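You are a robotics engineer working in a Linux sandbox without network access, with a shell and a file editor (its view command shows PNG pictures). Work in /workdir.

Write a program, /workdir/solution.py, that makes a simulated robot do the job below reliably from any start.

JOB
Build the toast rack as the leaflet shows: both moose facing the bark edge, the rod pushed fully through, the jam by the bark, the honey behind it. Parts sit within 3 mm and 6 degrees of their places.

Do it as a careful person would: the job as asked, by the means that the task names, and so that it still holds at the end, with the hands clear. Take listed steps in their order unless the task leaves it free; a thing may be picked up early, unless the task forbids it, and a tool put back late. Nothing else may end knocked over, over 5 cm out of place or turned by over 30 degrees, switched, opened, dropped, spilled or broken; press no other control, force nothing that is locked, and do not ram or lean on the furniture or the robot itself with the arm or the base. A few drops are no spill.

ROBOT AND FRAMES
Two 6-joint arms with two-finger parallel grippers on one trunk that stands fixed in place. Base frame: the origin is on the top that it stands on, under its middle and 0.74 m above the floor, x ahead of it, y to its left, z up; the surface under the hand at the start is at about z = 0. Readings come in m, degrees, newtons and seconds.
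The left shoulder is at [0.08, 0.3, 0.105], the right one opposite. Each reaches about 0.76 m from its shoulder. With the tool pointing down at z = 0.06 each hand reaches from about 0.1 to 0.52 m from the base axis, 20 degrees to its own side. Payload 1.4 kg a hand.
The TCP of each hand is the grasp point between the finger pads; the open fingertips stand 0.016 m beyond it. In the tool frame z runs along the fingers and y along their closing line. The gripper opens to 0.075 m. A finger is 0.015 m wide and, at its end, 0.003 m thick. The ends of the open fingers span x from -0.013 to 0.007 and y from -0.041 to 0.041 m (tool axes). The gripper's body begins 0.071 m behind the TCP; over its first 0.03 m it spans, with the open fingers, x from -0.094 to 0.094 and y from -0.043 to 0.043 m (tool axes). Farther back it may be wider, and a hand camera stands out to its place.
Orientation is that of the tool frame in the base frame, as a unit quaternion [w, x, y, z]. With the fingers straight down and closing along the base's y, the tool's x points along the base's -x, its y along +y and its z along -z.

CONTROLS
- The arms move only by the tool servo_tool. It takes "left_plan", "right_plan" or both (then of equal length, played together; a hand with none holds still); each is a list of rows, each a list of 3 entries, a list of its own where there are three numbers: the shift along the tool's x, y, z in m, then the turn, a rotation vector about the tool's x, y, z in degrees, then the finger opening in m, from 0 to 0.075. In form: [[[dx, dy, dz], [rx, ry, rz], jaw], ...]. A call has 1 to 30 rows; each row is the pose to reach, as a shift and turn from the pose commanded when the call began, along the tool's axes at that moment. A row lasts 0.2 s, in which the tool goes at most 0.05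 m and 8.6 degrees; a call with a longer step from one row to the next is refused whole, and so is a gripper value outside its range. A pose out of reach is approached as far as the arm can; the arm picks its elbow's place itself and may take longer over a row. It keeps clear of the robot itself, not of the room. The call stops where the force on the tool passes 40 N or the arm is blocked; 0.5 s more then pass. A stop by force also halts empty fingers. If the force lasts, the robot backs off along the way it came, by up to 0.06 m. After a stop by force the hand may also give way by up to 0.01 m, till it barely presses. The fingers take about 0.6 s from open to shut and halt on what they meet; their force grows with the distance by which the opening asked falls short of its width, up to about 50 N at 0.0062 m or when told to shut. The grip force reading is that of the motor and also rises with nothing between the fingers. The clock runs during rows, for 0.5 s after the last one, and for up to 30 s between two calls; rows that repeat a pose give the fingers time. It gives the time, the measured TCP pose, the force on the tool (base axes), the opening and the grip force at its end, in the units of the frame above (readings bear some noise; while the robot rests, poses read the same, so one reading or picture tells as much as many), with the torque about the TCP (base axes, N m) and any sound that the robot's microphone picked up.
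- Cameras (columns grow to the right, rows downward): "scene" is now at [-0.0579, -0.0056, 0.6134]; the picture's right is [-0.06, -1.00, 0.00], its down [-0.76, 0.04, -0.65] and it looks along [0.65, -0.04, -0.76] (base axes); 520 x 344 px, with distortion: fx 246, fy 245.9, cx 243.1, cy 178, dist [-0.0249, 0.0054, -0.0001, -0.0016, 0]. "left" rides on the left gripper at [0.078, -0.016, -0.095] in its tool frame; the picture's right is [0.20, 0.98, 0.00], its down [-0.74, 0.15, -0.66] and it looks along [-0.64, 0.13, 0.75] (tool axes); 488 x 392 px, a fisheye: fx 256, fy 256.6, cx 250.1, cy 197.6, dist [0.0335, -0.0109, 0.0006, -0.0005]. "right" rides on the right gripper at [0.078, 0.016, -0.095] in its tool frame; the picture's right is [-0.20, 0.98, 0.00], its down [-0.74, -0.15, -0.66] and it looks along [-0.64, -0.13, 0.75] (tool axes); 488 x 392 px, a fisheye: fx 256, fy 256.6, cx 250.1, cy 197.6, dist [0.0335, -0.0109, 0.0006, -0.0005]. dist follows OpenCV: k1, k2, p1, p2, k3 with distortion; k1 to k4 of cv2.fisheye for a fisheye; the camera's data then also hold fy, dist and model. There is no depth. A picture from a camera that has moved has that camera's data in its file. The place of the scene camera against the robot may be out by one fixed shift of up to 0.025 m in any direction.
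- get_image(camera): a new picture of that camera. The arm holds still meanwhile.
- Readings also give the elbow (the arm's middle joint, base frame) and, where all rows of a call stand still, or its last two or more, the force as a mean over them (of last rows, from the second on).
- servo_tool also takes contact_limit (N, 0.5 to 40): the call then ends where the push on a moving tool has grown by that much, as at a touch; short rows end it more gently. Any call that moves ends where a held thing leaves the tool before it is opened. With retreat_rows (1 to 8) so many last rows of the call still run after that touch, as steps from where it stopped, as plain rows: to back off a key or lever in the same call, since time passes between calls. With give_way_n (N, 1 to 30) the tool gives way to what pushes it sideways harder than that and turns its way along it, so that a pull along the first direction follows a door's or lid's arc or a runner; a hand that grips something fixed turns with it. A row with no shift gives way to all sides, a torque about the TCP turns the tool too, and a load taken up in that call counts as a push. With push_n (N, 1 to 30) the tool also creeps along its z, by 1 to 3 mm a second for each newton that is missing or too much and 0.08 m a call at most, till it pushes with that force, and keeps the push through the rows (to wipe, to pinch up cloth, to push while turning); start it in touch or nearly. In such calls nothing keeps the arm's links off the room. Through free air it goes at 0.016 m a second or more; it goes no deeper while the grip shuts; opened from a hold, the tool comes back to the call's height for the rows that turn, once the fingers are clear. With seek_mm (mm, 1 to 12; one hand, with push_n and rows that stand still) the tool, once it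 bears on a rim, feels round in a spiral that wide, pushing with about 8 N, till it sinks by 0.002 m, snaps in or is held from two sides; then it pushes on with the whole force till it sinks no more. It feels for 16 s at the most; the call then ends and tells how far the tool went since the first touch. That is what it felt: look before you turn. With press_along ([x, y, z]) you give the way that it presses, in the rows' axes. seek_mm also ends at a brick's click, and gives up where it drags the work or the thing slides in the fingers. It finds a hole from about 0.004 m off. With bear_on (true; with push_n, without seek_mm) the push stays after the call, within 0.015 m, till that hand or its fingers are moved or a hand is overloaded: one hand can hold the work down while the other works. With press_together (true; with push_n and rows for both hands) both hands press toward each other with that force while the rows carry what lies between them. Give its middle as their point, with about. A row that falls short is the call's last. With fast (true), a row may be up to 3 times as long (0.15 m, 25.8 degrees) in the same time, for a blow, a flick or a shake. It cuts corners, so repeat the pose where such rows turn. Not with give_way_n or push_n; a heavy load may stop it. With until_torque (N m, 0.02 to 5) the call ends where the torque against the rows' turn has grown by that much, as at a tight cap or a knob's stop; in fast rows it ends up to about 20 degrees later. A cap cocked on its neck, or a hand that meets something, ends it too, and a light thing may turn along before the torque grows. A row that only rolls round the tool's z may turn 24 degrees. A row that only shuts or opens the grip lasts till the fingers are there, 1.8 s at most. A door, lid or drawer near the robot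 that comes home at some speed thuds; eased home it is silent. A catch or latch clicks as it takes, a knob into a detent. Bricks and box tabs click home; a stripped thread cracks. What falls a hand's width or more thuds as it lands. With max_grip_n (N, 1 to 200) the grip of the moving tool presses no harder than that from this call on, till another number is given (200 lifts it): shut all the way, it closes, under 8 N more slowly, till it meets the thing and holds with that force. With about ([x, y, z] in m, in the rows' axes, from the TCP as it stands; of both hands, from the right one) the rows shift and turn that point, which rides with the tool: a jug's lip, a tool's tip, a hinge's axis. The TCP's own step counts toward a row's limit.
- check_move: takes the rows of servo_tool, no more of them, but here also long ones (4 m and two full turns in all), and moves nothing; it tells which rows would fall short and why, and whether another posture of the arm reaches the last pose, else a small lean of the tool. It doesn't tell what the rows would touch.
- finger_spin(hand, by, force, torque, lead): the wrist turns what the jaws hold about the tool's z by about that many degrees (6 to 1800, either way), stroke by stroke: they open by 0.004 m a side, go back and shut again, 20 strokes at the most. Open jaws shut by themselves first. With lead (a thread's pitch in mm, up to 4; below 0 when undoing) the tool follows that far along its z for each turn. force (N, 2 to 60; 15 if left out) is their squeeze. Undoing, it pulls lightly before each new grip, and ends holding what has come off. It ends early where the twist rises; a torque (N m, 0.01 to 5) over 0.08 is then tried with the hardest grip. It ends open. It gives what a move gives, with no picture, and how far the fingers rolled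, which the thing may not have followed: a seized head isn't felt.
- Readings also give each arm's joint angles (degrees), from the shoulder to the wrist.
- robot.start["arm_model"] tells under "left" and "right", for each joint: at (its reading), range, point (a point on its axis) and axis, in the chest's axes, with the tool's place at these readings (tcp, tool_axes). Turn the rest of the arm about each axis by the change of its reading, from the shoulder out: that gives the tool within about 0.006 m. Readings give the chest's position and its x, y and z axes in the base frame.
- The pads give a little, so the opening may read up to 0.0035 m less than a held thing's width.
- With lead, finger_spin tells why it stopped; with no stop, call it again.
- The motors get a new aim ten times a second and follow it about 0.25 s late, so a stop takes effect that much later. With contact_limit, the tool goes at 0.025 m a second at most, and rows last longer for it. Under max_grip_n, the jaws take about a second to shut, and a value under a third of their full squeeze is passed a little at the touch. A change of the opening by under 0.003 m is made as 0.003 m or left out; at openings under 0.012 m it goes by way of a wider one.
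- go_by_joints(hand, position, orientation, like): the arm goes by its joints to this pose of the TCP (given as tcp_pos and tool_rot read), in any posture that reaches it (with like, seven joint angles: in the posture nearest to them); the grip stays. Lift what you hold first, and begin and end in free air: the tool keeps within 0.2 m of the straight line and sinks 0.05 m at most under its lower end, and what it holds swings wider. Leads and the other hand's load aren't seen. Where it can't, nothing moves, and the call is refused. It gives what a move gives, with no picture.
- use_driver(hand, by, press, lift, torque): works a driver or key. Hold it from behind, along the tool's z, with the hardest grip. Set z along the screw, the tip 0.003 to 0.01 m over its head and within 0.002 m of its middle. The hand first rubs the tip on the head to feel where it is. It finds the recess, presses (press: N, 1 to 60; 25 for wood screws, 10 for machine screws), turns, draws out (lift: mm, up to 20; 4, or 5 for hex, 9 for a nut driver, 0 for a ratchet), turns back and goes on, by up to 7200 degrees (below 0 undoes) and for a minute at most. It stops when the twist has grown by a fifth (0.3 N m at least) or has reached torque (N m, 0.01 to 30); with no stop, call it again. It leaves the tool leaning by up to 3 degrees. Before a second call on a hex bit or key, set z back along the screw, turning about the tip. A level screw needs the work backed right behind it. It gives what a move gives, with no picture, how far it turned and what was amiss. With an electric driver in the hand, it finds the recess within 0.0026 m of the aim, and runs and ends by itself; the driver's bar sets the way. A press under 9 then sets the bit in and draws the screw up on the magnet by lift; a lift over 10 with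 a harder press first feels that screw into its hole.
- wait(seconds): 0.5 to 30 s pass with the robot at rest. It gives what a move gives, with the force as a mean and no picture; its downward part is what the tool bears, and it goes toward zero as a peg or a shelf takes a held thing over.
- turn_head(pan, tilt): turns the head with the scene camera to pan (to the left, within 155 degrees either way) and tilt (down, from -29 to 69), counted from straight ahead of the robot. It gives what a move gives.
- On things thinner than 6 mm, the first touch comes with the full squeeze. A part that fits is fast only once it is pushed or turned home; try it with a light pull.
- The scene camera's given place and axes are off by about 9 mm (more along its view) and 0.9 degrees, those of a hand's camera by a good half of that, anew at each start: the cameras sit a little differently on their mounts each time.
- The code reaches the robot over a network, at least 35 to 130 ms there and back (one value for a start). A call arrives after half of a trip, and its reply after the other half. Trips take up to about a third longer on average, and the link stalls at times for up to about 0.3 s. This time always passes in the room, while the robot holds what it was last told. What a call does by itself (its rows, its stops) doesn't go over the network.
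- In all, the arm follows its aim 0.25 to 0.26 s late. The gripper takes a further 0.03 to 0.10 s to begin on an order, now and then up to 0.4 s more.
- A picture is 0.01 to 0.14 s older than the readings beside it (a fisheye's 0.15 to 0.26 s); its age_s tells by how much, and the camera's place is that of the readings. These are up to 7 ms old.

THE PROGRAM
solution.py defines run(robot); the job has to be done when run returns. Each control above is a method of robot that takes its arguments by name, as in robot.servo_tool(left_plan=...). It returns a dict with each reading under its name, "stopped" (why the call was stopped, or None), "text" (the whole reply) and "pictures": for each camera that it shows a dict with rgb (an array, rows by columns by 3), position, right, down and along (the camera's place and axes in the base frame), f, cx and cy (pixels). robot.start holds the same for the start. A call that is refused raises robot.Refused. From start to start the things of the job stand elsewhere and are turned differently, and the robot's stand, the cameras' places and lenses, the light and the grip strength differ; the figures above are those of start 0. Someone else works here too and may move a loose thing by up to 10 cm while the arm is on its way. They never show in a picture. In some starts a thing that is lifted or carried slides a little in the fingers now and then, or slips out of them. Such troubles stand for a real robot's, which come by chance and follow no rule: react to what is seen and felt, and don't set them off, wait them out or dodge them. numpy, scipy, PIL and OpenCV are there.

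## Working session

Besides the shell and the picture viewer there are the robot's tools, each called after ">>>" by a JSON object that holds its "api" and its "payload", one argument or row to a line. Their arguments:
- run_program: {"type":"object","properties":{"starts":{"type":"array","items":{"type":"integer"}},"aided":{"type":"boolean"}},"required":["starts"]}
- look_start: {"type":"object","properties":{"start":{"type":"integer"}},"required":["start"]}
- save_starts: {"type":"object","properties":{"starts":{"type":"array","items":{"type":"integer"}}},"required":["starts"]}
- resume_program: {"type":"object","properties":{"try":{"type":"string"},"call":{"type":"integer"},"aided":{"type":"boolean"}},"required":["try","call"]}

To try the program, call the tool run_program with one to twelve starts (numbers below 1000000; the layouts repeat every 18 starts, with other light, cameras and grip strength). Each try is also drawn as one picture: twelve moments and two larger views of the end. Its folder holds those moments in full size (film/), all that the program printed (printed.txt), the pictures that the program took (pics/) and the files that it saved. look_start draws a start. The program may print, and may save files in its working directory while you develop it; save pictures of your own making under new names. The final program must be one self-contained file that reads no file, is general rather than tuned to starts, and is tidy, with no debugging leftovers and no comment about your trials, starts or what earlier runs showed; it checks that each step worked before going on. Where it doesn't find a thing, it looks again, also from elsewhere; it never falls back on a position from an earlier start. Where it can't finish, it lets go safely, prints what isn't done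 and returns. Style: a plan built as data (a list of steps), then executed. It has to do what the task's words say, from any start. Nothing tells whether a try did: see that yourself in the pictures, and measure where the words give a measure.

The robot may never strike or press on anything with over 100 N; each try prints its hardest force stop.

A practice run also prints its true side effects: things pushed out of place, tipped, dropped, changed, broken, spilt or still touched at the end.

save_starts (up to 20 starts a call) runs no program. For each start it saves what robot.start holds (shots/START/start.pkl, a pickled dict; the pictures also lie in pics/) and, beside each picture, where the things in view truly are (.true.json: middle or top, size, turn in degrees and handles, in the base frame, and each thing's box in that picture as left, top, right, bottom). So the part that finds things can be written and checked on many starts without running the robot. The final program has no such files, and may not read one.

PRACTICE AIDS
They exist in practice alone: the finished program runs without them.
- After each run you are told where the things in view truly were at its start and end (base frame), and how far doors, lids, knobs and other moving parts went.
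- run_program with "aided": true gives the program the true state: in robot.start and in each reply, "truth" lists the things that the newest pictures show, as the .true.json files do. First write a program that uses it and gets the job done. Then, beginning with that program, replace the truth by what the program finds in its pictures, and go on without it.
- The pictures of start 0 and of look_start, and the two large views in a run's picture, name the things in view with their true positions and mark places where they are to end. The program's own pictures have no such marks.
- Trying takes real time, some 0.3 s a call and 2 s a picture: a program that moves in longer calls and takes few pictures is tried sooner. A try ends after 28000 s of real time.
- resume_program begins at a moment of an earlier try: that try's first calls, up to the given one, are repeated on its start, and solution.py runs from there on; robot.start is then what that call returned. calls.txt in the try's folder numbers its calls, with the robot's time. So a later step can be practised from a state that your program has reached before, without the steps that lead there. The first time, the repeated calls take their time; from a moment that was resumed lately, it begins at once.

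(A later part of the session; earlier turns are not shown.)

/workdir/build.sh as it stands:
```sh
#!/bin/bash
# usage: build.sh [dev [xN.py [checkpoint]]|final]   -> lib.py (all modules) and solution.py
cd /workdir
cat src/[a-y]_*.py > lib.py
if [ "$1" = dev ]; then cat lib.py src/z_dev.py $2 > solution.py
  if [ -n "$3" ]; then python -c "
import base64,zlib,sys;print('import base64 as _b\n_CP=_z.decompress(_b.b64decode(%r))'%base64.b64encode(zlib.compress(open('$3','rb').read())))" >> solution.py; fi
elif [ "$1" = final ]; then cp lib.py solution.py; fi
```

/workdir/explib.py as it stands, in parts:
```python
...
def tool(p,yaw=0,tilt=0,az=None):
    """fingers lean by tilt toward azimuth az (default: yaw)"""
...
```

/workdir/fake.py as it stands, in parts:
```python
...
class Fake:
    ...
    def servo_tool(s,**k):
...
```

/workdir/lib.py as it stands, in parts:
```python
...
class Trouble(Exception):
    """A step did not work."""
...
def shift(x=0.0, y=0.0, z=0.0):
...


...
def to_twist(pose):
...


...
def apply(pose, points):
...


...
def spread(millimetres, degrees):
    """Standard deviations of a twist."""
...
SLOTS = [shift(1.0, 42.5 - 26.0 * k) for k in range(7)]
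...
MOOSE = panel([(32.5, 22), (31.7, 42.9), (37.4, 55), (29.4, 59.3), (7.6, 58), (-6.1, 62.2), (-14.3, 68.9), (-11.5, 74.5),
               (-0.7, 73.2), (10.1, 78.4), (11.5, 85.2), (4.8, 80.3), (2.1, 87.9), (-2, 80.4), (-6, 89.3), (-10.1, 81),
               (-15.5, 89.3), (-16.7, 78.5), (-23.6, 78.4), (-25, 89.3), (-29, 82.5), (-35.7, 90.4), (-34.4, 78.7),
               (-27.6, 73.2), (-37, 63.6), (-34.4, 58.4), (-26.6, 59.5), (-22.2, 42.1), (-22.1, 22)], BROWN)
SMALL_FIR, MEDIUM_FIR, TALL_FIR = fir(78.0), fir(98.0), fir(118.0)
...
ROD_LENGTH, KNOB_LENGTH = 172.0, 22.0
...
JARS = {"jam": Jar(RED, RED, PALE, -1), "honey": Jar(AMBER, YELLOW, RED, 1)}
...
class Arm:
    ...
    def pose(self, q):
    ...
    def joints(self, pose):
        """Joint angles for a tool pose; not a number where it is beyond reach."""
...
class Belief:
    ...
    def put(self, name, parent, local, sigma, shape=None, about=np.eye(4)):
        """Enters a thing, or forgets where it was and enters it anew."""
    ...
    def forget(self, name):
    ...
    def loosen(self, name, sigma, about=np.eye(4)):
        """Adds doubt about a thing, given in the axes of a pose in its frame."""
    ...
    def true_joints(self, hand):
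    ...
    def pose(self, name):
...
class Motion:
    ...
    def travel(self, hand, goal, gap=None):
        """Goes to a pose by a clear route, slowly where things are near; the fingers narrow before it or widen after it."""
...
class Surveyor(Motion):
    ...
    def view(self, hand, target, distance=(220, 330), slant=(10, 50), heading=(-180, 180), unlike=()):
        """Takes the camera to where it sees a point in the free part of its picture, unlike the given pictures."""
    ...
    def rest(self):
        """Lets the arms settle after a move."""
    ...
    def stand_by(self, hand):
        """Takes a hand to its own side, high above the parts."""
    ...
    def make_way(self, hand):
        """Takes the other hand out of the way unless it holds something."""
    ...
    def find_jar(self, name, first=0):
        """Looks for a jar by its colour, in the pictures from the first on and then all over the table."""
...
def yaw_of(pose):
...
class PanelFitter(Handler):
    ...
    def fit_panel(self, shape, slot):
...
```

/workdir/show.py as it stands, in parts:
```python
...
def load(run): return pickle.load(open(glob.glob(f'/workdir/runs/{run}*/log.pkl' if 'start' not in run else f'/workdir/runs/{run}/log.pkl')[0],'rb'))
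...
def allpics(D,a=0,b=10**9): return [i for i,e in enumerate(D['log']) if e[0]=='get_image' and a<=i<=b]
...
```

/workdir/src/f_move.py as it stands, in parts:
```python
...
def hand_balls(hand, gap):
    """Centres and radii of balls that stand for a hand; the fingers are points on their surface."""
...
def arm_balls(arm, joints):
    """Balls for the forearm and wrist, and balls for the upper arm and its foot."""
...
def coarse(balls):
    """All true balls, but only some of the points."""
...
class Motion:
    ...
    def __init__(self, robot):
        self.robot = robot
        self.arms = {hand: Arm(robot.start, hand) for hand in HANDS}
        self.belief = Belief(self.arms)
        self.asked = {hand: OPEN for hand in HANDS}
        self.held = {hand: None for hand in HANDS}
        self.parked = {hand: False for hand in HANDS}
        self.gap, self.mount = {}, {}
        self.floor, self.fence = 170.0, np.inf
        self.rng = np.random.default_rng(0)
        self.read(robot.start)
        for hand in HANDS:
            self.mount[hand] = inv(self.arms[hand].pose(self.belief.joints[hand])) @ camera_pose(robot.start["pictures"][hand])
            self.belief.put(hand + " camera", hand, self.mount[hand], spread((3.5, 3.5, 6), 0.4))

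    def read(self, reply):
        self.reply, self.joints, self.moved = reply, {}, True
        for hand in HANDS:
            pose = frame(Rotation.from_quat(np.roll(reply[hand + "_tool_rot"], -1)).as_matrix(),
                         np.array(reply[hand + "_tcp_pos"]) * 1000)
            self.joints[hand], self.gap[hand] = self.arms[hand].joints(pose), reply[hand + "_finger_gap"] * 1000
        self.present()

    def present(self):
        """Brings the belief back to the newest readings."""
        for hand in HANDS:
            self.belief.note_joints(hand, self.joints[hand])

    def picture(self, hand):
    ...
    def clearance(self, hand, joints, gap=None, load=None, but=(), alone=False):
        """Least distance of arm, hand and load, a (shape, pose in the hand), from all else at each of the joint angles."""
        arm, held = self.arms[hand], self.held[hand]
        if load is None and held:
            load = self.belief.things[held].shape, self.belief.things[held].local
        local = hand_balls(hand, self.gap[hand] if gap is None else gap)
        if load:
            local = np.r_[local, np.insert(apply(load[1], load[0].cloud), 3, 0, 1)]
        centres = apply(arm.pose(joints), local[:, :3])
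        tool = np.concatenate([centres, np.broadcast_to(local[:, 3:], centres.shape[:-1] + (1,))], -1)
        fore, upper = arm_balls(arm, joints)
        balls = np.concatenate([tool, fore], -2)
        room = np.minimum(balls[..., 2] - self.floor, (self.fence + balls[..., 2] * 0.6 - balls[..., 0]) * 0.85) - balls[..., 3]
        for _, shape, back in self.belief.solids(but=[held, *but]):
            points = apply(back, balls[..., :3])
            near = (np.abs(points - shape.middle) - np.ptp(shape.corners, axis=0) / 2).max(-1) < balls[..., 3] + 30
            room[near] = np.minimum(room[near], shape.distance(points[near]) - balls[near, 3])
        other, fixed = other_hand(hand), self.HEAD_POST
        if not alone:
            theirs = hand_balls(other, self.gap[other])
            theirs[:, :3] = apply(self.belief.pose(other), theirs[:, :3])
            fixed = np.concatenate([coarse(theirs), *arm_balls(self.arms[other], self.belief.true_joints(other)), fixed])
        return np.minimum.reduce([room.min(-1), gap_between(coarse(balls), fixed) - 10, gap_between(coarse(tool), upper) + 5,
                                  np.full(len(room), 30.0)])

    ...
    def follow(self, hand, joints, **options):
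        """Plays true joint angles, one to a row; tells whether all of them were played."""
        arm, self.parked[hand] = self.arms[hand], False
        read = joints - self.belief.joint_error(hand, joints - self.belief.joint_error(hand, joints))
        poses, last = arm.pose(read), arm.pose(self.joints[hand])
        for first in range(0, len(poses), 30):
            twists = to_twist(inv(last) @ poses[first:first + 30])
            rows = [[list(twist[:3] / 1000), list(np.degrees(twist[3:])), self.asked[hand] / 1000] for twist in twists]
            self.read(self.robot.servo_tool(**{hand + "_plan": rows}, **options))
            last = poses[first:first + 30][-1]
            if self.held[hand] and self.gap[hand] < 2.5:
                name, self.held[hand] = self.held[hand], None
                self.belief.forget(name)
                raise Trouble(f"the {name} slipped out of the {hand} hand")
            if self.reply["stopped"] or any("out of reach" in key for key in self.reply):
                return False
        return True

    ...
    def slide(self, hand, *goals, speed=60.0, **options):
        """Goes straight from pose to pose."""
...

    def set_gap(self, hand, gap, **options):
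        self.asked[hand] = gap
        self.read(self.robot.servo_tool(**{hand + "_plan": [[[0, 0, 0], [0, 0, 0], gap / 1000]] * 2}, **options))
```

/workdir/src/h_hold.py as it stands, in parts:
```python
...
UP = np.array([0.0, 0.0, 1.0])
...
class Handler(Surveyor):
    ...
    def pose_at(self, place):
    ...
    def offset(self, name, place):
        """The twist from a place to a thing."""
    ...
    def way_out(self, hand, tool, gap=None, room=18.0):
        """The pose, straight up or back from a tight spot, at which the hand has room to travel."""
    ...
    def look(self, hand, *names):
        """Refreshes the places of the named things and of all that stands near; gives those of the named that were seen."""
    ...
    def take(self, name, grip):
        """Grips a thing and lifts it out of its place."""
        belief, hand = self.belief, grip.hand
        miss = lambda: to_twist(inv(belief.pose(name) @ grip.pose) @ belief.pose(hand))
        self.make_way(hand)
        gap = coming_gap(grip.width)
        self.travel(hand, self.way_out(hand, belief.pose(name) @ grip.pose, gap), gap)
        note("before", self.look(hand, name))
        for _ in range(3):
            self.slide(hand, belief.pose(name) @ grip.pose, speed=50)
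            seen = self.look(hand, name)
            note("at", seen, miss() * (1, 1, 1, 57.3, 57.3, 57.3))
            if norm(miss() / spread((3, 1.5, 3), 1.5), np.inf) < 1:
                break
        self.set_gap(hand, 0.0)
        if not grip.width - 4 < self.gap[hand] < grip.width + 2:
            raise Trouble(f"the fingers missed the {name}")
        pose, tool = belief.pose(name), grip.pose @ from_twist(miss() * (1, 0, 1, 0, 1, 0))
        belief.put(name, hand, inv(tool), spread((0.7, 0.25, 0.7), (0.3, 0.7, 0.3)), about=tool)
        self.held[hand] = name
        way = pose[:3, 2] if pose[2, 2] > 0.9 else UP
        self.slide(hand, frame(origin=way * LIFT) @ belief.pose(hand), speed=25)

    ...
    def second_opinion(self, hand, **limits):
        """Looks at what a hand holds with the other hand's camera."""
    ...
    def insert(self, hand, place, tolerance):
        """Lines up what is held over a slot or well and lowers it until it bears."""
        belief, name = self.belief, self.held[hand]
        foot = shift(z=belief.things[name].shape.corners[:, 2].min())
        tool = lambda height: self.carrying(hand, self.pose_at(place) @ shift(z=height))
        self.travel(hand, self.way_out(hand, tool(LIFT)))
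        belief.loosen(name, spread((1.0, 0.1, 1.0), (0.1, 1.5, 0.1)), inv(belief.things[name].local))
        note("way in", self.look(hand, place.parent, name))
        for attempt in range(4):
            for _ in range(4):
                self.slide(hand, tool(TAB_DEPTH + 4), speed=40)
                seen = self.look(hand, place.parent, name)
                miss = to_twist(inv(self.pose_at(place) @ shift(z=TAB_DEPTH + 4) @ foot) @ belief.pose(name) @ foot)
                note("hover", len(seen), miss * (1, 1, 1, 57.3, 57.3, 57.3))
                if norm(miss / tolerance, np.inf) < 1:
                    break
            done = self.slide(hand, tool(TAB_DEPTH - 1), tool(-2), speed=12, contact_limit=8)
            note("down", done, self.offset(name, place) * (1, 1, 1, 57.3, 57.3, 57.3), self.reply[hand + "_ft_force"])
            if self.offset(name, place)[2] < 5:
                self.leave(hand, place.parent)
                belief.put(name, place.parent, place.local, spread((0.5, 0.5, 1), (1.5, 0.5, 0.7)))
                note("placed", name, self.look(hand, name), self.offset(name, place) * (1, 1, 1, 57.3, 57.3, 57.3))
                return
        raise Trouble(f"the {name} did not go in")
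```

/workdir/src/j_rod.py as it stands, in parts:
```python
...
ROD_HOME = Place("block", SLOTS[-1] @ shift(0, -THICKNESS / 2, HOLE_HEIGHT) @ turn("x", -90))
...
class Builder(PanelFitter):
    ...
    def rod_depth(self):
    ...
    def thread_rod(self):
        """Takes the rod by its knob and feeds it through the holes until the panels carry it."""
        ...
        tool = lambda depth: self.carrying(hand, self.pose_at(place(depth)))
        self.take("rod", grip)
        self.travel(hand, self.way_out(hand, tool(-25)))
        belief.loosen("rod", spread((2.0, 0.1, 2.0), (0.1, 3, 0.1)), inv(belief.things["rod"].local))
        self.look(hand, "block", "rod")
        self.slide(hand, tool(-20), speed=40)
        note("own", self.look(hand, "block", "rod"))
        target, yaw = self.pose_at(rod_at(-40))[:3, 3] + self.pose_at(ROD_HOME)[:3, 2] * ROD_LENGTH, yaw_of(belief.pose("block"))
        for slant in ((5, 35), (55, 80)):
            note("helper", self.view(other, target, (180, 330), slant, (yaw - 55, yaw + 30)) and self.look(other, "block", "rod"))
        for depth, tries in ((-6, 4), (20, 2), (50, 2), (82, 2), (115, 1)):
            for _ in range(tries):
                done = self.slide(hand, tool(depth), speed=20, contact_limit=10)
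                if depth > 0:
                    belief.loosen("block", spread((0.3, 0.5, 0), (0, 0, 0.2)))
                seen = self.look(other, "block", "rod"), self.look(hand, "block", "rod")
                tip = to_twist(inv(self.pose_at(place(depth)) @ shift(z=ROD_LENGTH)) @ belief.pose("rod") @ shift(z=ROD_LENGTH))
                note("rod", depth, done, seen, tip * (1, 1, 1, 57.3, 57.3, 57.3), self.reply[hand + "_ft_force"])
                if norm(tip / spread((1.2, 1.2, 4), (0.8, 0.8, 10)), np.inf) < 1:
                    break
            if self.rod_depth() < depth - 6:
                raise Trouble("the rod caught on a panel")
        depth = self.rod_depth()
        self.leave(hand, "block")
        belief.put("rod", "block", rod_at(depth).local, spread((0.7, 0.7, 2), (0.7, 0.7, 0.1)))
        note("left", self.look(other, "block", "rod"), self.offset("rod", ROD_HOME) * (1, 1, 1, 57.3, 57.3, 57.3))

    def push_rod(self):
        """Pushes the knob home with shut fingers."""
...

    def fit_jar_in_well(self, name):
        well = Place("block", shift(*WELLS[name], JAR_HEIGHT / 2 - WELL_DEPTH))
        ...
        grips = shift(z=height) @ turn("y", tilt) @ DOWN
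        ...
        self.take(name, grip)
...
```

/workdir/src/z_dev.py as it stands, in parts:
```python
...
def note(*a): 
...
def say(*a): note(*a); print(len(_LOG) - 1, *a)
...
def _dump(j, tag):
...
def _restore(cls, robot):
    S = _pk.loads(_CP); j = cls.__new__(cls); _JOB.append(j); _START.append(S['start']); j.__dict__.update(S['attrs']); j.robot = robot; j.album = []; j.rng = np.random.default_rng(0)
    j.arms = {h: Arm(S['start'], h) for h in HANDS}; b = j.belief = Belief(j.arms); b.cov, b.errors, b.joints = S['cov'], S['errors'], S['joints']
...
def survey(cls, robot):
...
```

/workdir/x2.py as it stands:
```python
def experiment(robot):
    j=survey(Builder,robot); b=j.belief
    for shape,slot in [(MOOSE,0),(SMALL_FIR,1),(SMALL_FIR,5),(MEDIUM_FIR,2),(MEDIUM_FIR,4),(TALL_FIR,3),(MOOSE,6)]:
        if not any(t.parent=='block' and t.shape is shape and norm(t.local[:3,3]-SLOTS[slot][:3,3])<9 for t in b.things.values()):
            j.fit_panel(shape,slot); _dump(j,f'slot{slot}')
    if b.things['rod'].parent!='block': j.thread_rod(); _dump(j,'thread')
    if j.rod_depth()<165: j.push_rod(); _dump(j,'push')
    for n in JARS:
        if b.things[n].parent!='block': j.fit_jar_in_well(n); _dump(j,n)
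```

```bash
cd /workdir; python - <<'E'
from show import *
D=load('012_start3')
for n in (281,288,292,296,300,304,308):
    print(n,[(t['name'][:5],t['centre'],t['yaw'],t['tilt']) for t in D['log'][n][2]['truth'] if any(k in t['name'] for k in('panel','divider','block'))])
print([(t['name'],t['size']) for t in D['log'][0][2]['truth']])
E
ls runs/012_start3/film start0/pics
```

```text
281 [('slott', [0.319, 0.113, 0.017], -84.0, 0), ('small', [0.329, 0.026, 0.066], 7.0, 0), ('mediu', [0.327, 0.052, 0.076], 6.0, 0), ('tall ', [0.324, 0.078, 0.086], -174.0, 0), ('mediu', [0.321, 0.104, 0.076], -175.0, 0), ('small', [0.318, 0.13, 0.066], -174.0, 0), ('moose', [0.332, 0.001, 0.073], 7.0, 0)]
288 [('slott', [0.319, 0.113, 0.017], -84.0, 0), ('small', [0.329, 0.026, 0.066], 7.0, 0), ('mediu', [0.327, 0.052, 0.076], 6.0, 0), ('tall ', [0.324, 0.078, 0.086], -174.0, 0), ('mediu', [0.321, 0.104, 0.076], -175.0, 0), ('small', [0.318, 0.13, 0.066], -174.0, 0), ('moose', [0.332, 0.001, 0.073], 7.0, 0)]
292 [('slott', [0.319, 0.113, 0.017], -84.0, 0), ('small', [0.329, 0.026, 0.066], 7.0, 0), ('mediu', [0.327, 0.052, 0.076], 6.0, 0), ('tall ', [0.324, 0.078, 0.086], -174.0, 0), ('mediu', [0.321, 0.104, 0.076], -175.0, 0), ('small', [0.318, 0.13, 0.066], -174.0, 0), ('moose', [0.332, 0.004, 0.073], 6.0, 5)]
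296 [('slott', [0.319, 0.113, 0.017], -84.0, 0), ('small', [0.33, 0.027, 0.066], 6.0, 0), ('mediu', [0.327, 0.052, 0.076], 6.0, 0), ('tall ', [0.324, 0.078, 0.086], -174.0, 0), ('mediu', [0.321, 0.104, 0.076], -175.0, 0), ('small', [0.318, 0.13, 0.066], -174.0, 0), ('moose', [0.333, 0.002, 0.073], 6.0, 1)]
300 [('slott', [0.319, 0.113, 0.017], -84.0, 0), ('small', [0.33, 0.027, 0.066], 6.0, 0), ('mediu', [0.327, 0.052, 0.076], 6.0, 0), ('tall ', [0.324, 0.078, 0.086], -174.0, 0), ('mediu', [0.321, 0.104, 0.076], -175.0, 0), ('small', [0.318, 0.13, 0.066], -174.0, 0), ('moose', [0.333, 0.002, 0.073], 6.0, 2)]
304 [('slott', [0.319, 0.113, 0.017], -84.0, 0), ('small', [0.33, 0.027, 0.066], 6.0, 0), ('mediu', [0.327, 0.052, 0.076], 6.0, 0), ('tall ', [0.324, 0.078, 0.086], -174.0, 0), ('mediu', [0.321, 0.104, 0.076], -174.0, 0), ('small', [0.318, 0.13, 0.066], -174.0, 0), ('moose', [0.333, 0.002, 0.073], 6.0, 1)]
308 [('slott', [0.319, 0.113, 0.017], -84.0, 0), ('small', [0.33, 0.027, 0.066], 6.0, 0), ('mediu', [0.327, 0.052, 0.076], 6.0, 0), ('tall ', [0.324, 0.078, 0.086], -174.0, 0), ('mediu', [0.321, 0.104, 0.076], -174.0, 0), ('small', [0.318, 0.13, 0.066], -174.0, 0), ('moose', [0.333, 0.002, 0.073], 6.0, 1)]
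runs/012_start3/film:
00_0s.png
01_28s.png
02_46s.png
03_74s.png
04_104s.png
05_133s.png
06_158s.png
07_207s.png
08_261s.png
09_326s.png
10_382s.png
11_452s.png

start0/pics:
000_left.json
000_left.png
000_right.json
000_right.png
000_scene.json
000_scene.pngTraceback (most recent call last):
  File "<stdin>", line 5, in <module>
KeyError: 'size'
```

View /workdir/runs/012_start3/film.png

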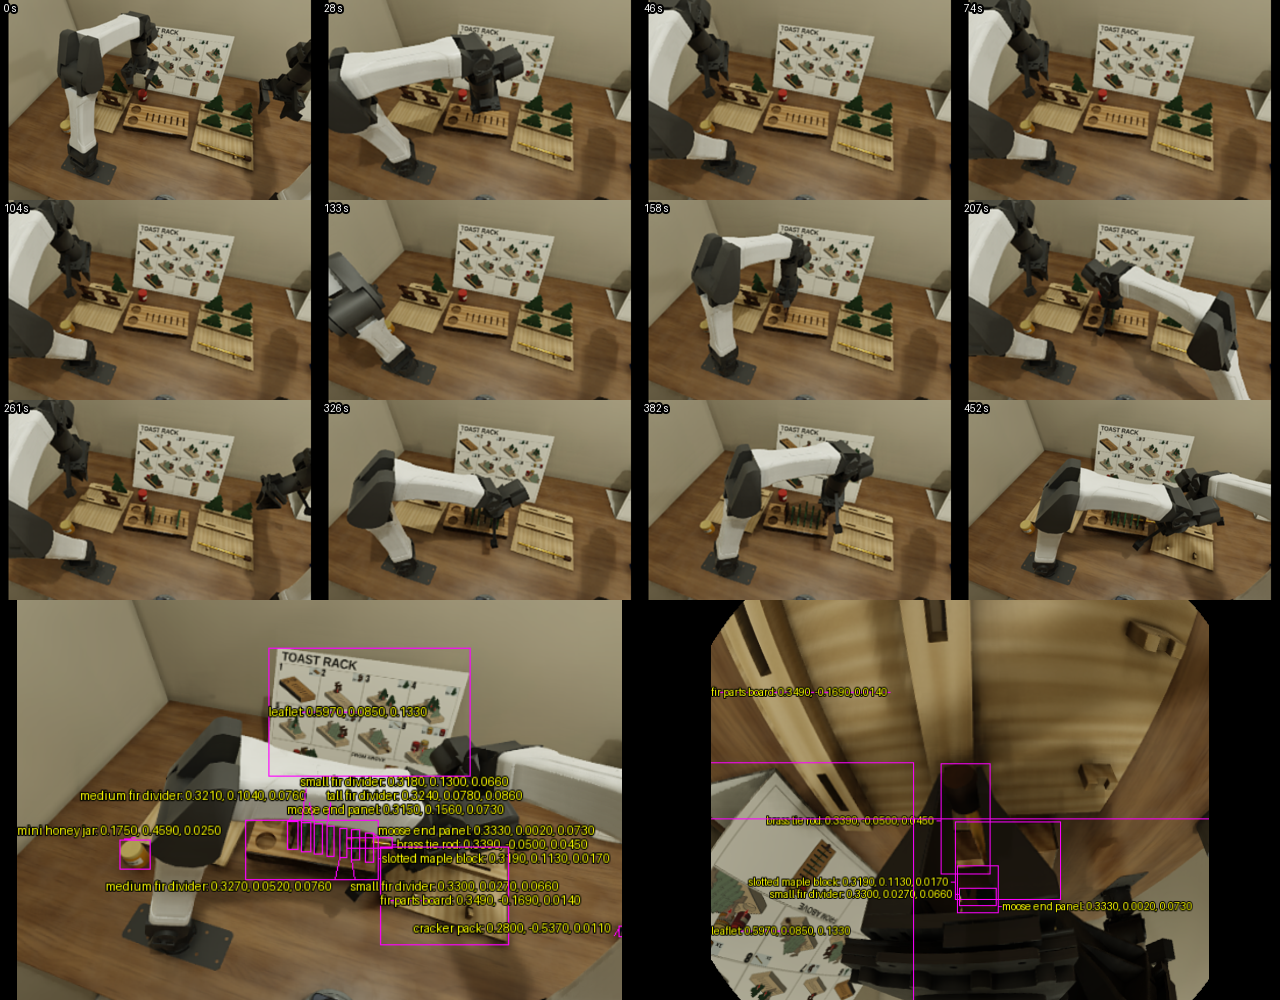

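```bash
cd /workdir; python - <<'E'
import re
def sub(f,a,b):
    s=open(f).read(); assert s.count(a)==1,(f,a,s.count(a)); open(f,'w').write(s.replace(a,b))
sub('src/f_move.py','''            theirs = hand_balls(other, self.gap[other])
            theirs[:, :3] = apply(self.belief.pose(other), theirs[:, :3])
            fixed = np.concatenate([coarse(theirs), *arm_balls(self.arms[other], self.belief.true_joints(other)), fixed])
''','''            theirs = coarse(hand_balls(other, self.gap[other]))
            for stance in [self.belief.true_joints(other), *self.stroke]:
                placed = np.c_[apply(self.arms[other].pose(stance), theirs[:, :3]), theirs[:, 3]]
                fixed = np.concatenate([placed, *arm_balls(self.arms[other], stance), fixed])
''')
sub('src/f_move.py','''        self.gap, self.mount = {}, {}
''','''        self.gap, self.mount, self.stroke = {}, {}, []
''')
sub('src/f_move.py','''            self.joints[hand], self.gap[hand] = self.arms[hand].joints(pose), reply[hand + "_finger_gap"] * 1000
        self.present()
''','''            self.joints[hand], self.gap[hand] = self.arms[hand].joints(pose), reply[hand + "_finger_gap"] * 1000
        self.present()
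        for hand, name in self.held.items():
            if name and self.gap[hand] < 2.5:
                self.held[hand], self.last_seen[name] = None, self.belief.pose(name)
                self.belief.forget(name)
                raise Trouble(f"the {name} slipped out of the {hand} hand")
''')
sub('src/f_move.py','''            if self.held[hand] and self.gap[hand] < 2.5:
                name, self.held[hand] = self.held[hand], None
                self.belief.forget(name)
                raise Trouble(f"the {name} slipped out of the {hand} hand")
            if self.reply''','''            if self.reply''')
sub('src/f_move.py','self.gap, self.mount, self.stroke = {}, {}, []','self.gap, self.mount, self.last_seen, self.stroke = {}, {}, {}, []')
sub('src/f_move.py','''    def set_gap(self''','''    def seek(self, hand, way, width):
        """Presses along a direction and feels round until what is held sinks in."""
        still = [[[0, 0, 0], [0, 0, 0], self.asked[hand] / 1000]] * 2
        press_along = list(way @ self.belief.pose(hand)[:3, :3])
        self.read(self.robot.servo_tool(**{hand + "_plan": still}, push_n=6, seek_mm=width, press_along=press_along))

    def set_gap(self''')
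sub('src/h_hold.py','''            if self.offset(name, place)[2] < 5:
''','''            if self.offset(name, place)[2] > 5:
                self.seek(hand, -UP, 5)
                note("sought", self.offset(name, place) * (1, 1, 1, 57.3, 57.3, 57.3))
            if self.offset(name, place)[2] < 5:
''')
sub('src/h_hold.py','''                seen = self.look(hand, place.parent, name)
''','''                seen = self.look(hand, place.parent)
''')
sub('src/h_hold.py','''                return
        raise Trouble(f"the {name} did not go in")''','''                return
            self.slide(hand, shift(z=8) @ belief.pose(hand), speed=25)
            belief.loosen(name, spread((4, 0.1, 4), (0.1, 8, 0.1)), inv(belief.things[name].local))
            note("second opinion", self.second_opinion(hand, distance=(170, 300), slant=(30, 70)))
        raise Trouble(f"the {name} did not go in")''')
s=open('src/j_rod.py').read()
a=s.index('        for slant in ((5, 35), (55, 80)):'); b=s.index('        depth = self.rod_depth()\n        self.leave')
s=s[:a]+'''        self.stroke = self.arms[hand].joints(np.array([tool(-5)]))
        for slant in ((5, 35), (55, 80)):
            note("helper", self.view(other, target, (180, 330), slant, (yaw - 55, yaw + 30)) and self.look(other, "block", "rod"))
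        self.stroke = []
        for _ in range(4):
            self.slide(hand, tool(-6), speed=20, contact_limit=10)
            seen = self.look(other, "block", "rod")
            tip = to_twist(inv(self.pose_at(place(-6)) @ shift(z=ROD_LENGTH)) @ belief.pose("rod") @ shift(z=ROD_LENGTH))
            note("rod", seen, tip * (1, 1, 1, 57.3, 57.3, 57.3))
            if norm(tip / spread((1.2, 1.2, 4), (0.8, 0.8, 10)), np.inf) < 1:
                break
        self.stand_by(other)
        for depth in (20, 50, 82, 115):
            done = self.slide(hand, tool(depth), speed=20, contact_limit=10)
            note("rod", depth, done, self.offset("rod", place(depth)) * (1, 1, 1, 57.3, 57.3, 57.3), self.reply[hand + "_ft_force"], self.look(hand, "block"))
            if self.rod_depth() < depth - 6:
                raise Trouble("the rod caught on a panel")
'''+s[b:]
s=s.replace('''note("left", self.look(other, "block", "rod"),''','''note("left", self.look(hand, "block", "rod"),''')
open('src/j_rod.py','w').write(s)
sub('src/z_dev.py',"j.__dict__.update(S['attrs']);","j.stroke = []; j.last_seen = {}; j.__dict__.update(S['attrs']);")
E
./build.sh dev x2.py runs/012_start3/cp_slot6_259.pkl
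```

```text
(no output)
```

>>> {"api": "resume_program", "payload": {
  "try": "012_start3",
  "call": 259,
  "aided": true
}}

```text
start 3: the program ran to its end; ended at 544 s after 100 calls; force stops 0; side effects: none; picture: runs/014_start3/film.png
truly, at the start (base frame, m): slotted maple block middle [0.319, 0.113, 0.017], turned -84.0 degrees; moose end panel middle [0.34, 0.448, 0.065], turned -90.0 degrees; small fir divider middle [0.357, -0.111, 0.058], turned -94.0 degrees; medium fir divider middle [0.442, -0.116, 0.068], turned -94.0 degrees; tall fir divider middle [0.425, 0.332, 0.078], turned -90.0 degrees; medium fir divider middle [0.435, -0.232, 0.068], turned -94.0 degrees; small fir divider middle [0.35, -0.227, 0.058], turned -94.0 degrees; moose end panel middle [0.34, 0.332, 0.065], turned -90.0 degrees; brass tie rod middle [0.255, -0.163, 0.027], turned -94.0 degrees; mini jam jar middle [0.433, 0.216, 0.025], turned 3.0 degrees; mini honey jar middle [0.175, 0.459, 0.025], turned -84.0 degrees; fir parts board middle [0.349, -0.169, 0.014], turned -94.0 degrees; moose parts board middle [0.335, 0.39, 0.013], turned -90.0 degrees; leaflet middle [0.597, 0.085, 0.133], turned -89.0 degrees; cracker pack middle [0.28, -0.537, 0.011], turned -88.0 degrees; brown pizza box left lid wing middle [0.383, -0.662, 0.002], turned to 0.0 degrees (shut 90.0, open 0.0)
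truly, at the end (base frame, m): slotted maple block middle [0.319, 0.113, 0.017], turned -84.0 degrees; moose end panel middle [0.315, 0.156, 0.073], turned 6.0 degrees; small fir divider middle [0.33, 0.027, 0.066], turned 6.0 degrees; medium fir divider middle [0.327, 0.053, 0.076], turned 6.0 degrees; tall fir divider middle [0.324, 0.079, 0.086], turned -174.0 degrees; medium fir divider middle [0.321, 0.104, 0.076], turned -174.0 degrees; small fir divider middle [0.318, 0.13, 0.066], turned -174.0 degrees; moose end panel middle [0.332, 0.001, 0.073], turned 6.0 degrees; brass tie rod middle [0.325, 0.069, 0.044], turned -84.0 degrees; mini jam jar middle [0.28, 0.207, 0.045], turned 100.0 degrees; mini honey jar middle [0.337, 0.214, 0.045], turned -107.0 degrees; moose parts board middle [0.335, 0.39, 0.013], turned -90.0 degrees; cracker pack middle [0.28, -0.537, 0.011], turned -88.0 degrees; leaflet middle [0.597, 0.085, 0.133], turned -89.0 degrees; marshmallow pack middle [0.18, -0.553, 0.012], turned -94.0 degrees; fir parts board middle [0.349, -0.169, 0.014], turned -94.0 degrees
truly, parts that move: brown pizza box left lid wing turns from 90 (shut) to 0 (open) degrees: 0 at the start, 0 to 0 on the way, 0 at the end; brown pizza box left back ear turns from 90 (shut) to 0 (open) degrees: 0 at the start, 0 to 0 on the way, 0 at the end
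cpu 6 calls 101
```

```bash
cd /workdir; python show.py 014_start3 notes; python - <<'E'
from show import *
D=load('014_start3')
n=allpics(D)[-1]
print([(t['name'][:5],t['centre'],t['yaw'],t['tilt']) for t in D['log'][n][2]['truth'] if any(k in t['name'] for k in('panel','divider','block','rod','jar'))])
E
python show.py 014_start3 range 15 100
```

```text
1 # round rod 0.91 right [ 262.  -247.5   33.9   12.   -12.1   87.2] [ 365.5 -195.1   51.6   12.9  -11.1   96.4]
6 # before ['rod']
9 # at ['rod'] [-0.9  0.2 -0.5 -0.1 -0.1 -0.2]
17 # own ['rod']
20 # helper ['block', 'rod']
23 # helper ['block', 'rod']
26 # rod ['rod'] [-0.  -0.8  1.1  0.6 -0.  -0.3]
30 # rod 20 True [ 0.8 -0.6  0.  -0.2 -0.3 -0.1] [-1.5, 0.1, -1.5] []
33 # rod 50 True [-1.4 -0.7 -0.   0.1 -0.1 -0.1] [-0.1, 0.5, -0.4] []
36 # rod 82 True [-0.3  0.3 -1.7  0.1  0.1  0.1] [-1.2, 0.2, 0.0] ['block']
39 # rod 115 True [-0.6 -0.4 -0.7 -0.2 -0.1  0.3] [-0.6, -1.0, -0.7] ['block']
43 # left ['block', 'rod'] [ -0.2   0.8 -58.4   0.1   0.2   0. ]
43 # round rod 0.99 right [ 353.4 -100.1   55.5   25.5  -22.4   94.4] [345.6 -34.2  56.4  25.5 -22.3  94.6]
58 # pushed ['block', 'rod'] [-0.9  0.5 -3.7  0.2  0.2  0. ]
58 # round jam 0.8 left [438.8 222.1  43.3  -0.4   1.5 -50. ] [285.7 211.8  64.9   0.1   0.2  47.1]
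63 # before ['jam']
66 # at ['jam'] [-0.8 -0.7 -0.9 -0.  -0.2  0.1]
71 # way in ['block', 'jam']
74 # hover 1 [-0.2 -0.1  0.1 -0.2  0.1  0.1]
75 # STOP stopped in row 7 (left hand): the force on the tool changed by as much as was asked; the commanded pose now lies on the row's line, as far along as the tool got []
75 # down False [-0.1 -0.7 10.6  0.1  0.1  0.2] [-1.5, 0.3, -0.1]
76 # STOP stopped in row 2 (left hand): it sank and bears again, or is held from two sides; the commanded pose is now the measured one []
76 # sought [ 0.3 -1.  -1.5 -0.2 -0.6  0. ]
80 # placed jam ['jam'] [-0.1  0.2 -1.3  0.9  0.1 -0. ]
80 # round honey 0.8 left [175.3 463.2  46.   -0.    0.3  10. ] [343.3 219.   64.7   0.    0.2 -12.9]
84 # before ['honey']
87 # at ['honey'] [ 1.1  0.2  0.2 -0.   0.1  0.2]
92 # way in ['block', 'honey']
95 # hover 1 [-0.4 -0.7  0.5  0.   0.1  0.1]
96 # down True [ 0.7  0.8 -1.2  0.1 -0.   0.2] [1.2, 0.6, 1.2]
100 # placed honey ['honey'] [ 0.4 -0.2 -1.3 -0.9  0.5 -0. ]
[('slott', [0.319, 0.113, 0.017], -84.0, 0), ('moose', [0.315, 0.156, 0.073], 6.0, 0), ('small', [0.33, 0.027, 0.066], 6.0, 0), ('mediu', [0.327, 0.053, 0.076], 6.0, 0), ('tall ', [0.324, 0.079, 0.086], -174.0, 0), ('mediu', [0.321, 0.104, 0.076], -174.0, 0), ('small', [0.318, 0.13, 0.066], -174.0, 0), ('moose', [0.332, 0.001, 0.073], 6.0, 0), ('brass', [0.325, 0.069, 0.044], -84.0, 11), ('mini ', [0.28, 0.207, 0.045], 100.0, 0), ('mini ', [0.337, 0.214, 0.045], -107.0, 0)]
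```

View /workdir/v/a.png

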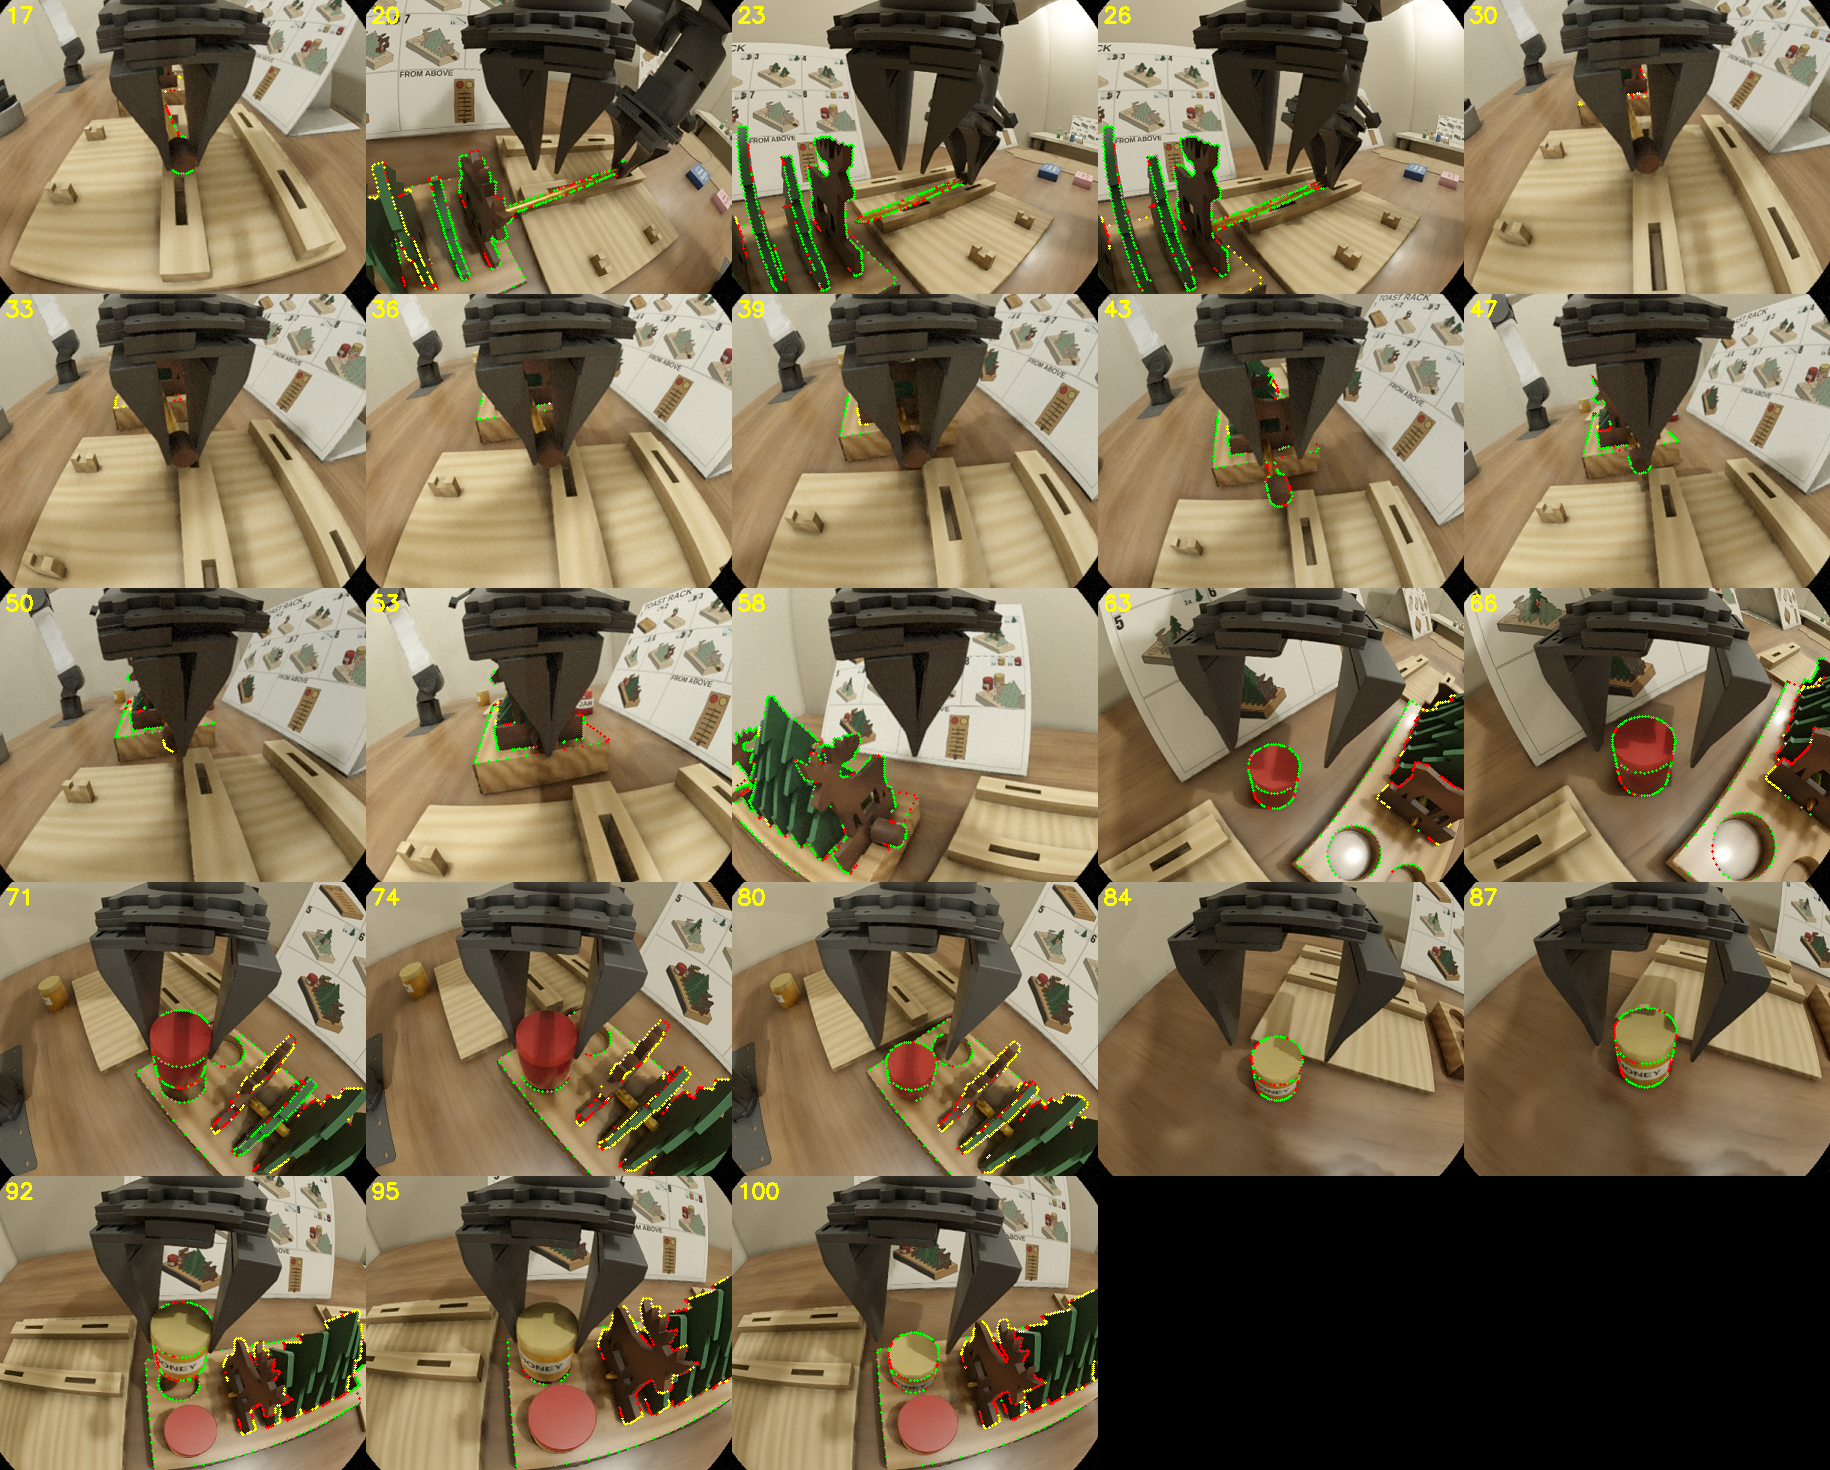

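```bash
cd /workdir; cat start0/pics/000_scene.json | head -c 600; echo; python - <<'E'
import json,glob
f=sorted(glob.glob('shots/0/pics/*scene*.true.json'))[0]; T=json.load(open(f)); T=T if isinstance(T,list) else T.get('things',T)
print({k for t in T for k in t}); print([(t['name'],t.get('size')) for t in T])
def sub(f,a,b):
    s=open(f).read(); assert s.count(a)==1,(f,a,s.count(a)); open(f,'w').write(s.replace(a,b))
s=open('src/j_rod.py').read()
a=s.index('        self.make_way(hand)\n        self.travel(hand, self.way_out(hand, tool(self.rod_depth())'); b=s.index('    def fit_jar_in_well')
s=s[:a]+'''        extra = 0.0
        for _ in range(4):
            self.make_way(hand)
            self.travel(hand, self.way_out(hand, tool(self.rod_depth()), 0.0), 0.0)
            self.look(hand, "block", "rod")
            self.slide(hand, tool(self.rod_depth()), speed=40)
            self.look(hand, "block")
            self.slide(hand, tool(self.rod_depth() + 4), tool(ROD_LENGTH + 8 + extra), speed=20, contact_limit=10)
            note("push", extra, to_twist(inv(tool(ROD_LENGTH + 8)) @ belief.pose(hand))[:3] @ grip.pose[:3, :3].T)
            self.slide(hand, tool(ROD_LENGTH - 8), speed=40)
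            self.slide(hand, self.way_out(hand, belief.pose(hand)), speed=50)
            belief.put("rod", "block", ROD_HOME.local, spread((0.7, 0.7, 4), (0.5, 0.5, 0.1)))
            target, yaw, first = self.pose_at(ROD_HOME)[:3, 3], yaw_of(belief.pose("block")), len(self.album)
            for _ in range(2):
                if self.view(hand, target, (130, 260), (20, 70), (yaw, yaw + 45), self.album[first:]):
                    note("pushed", self.look(hand, "block", "rod"), self.offset("rod", ROD_HOME) * (1, 1, 1, 57.3, 57.3, 57.3))
            short = ROD_LENGTH - self.rod_depth()
            if short < 1.6:
                return
            extra += short - 0.6
        raise Trouble("the rod stands out")

'''+s[b:]
open('src/j_rod.py','w').write(s)
sub('src/h_hold.py','''        note("before", self.look(hand, name))
''','''        seen = self.look(hand, name)
        note("before", seen)
        if not seen:
            self.last_seen[name] = belief.pose(name)
            raise Trouble(f"the {name} is not where it was")
''')
E
cat > x2.py <<'E'
def experiment(robot):
    j=survey(Builder,robot); b=j.belief
    try:
        for shape,slot in [(MOOSE,0),(SMALL_FIR,1),(SMALL_FIR,5),(MEDIUM_FIR,2),(MEDIUM_FIR,4),(TALL_FIR,3),(MOOSE,6)]:
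            if not any(t.parent=='block' and t.shape is shape and norm(t.local[:3,3]-SLOTS[slot][:3,3])<9 for t in b.things.values()):
                j.fit_panel(shape,slot); _dump(j,f'slot{slot}')
        if b.things['rod'].parent!='block': j.thread_rod(); _dump(j,'thread')
        if j.rod_depth()<165: j.push_rod(); _dump(j,'push')
        for n in JARS:
            if b.things[n].parent!='block':
                try: j.fit_jar_in_well(n)
                except Trouble as t:
                    if 'not where' not in str(t): raise
                    say(t); b.forget(n); j.find_jar(n,len(j.album)-1); j.fit_jar_in_well(n)
                _dump(j,n)
        print('ALL DONE')
    except Trouble as t:
        say(t); j.moved=True; j.rest(); _dump(j,'trouble')
E
./build.sh dev x2.py
```

```text
{"position": [-0.0579, -0.0056, 0.6134], "right": [-0.0552, -0.9985, 0.0], "down": [-0.757, 0.0419, -0.6521], "along": [0.6511, -0.036, -0.7581], "f": 246.0, "cx": 243.1, "cy": 178.0, "fy": 245.9, "dist": [-0.0249, 0.0054, -0.0001, -0.0016, 0], "model": "radial", "age_s": 0.026}
{'size', 'name', 'tilt', 'foot_top_z', 'centre', 'box', 'yaw'}
[('slotted maple block', [0.265, 0.122, 0.034]), ('moose end panel', [0.08, 0.006, 0.104]), ('small fir divider', [0.08, 0.006, 0.092]), ('medium fir divider', [0.08, 0.006, 0.112]), ('tall fir divider', [0.08, 0.006, 0.132]), ('medium fir divider', [0.08, 0.006, 0.112]), ('small fir divider', [0.08, 0.006, 0.092]), ('moose end panel', [0.08, 0.006, 0.104]), ('brass tie rod', [0.194, 0.019, 0.019]), ('mini jam jar', [0.043, 0.043, 0.049]), ('mini honey jar', [0.043, 0.043, 0.049]), ('moose parts board', [0.23, 0.25, 0.026]), ('fir parts board', [0.23, 0.25, 0.028]), ('leaflet', [0.42, 0.193, 0.265]), ('cracker pack', [0.105, 0.055, 0.022]), ('marshmallow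 pack', [0.075, 0.052, 0.024])]
```

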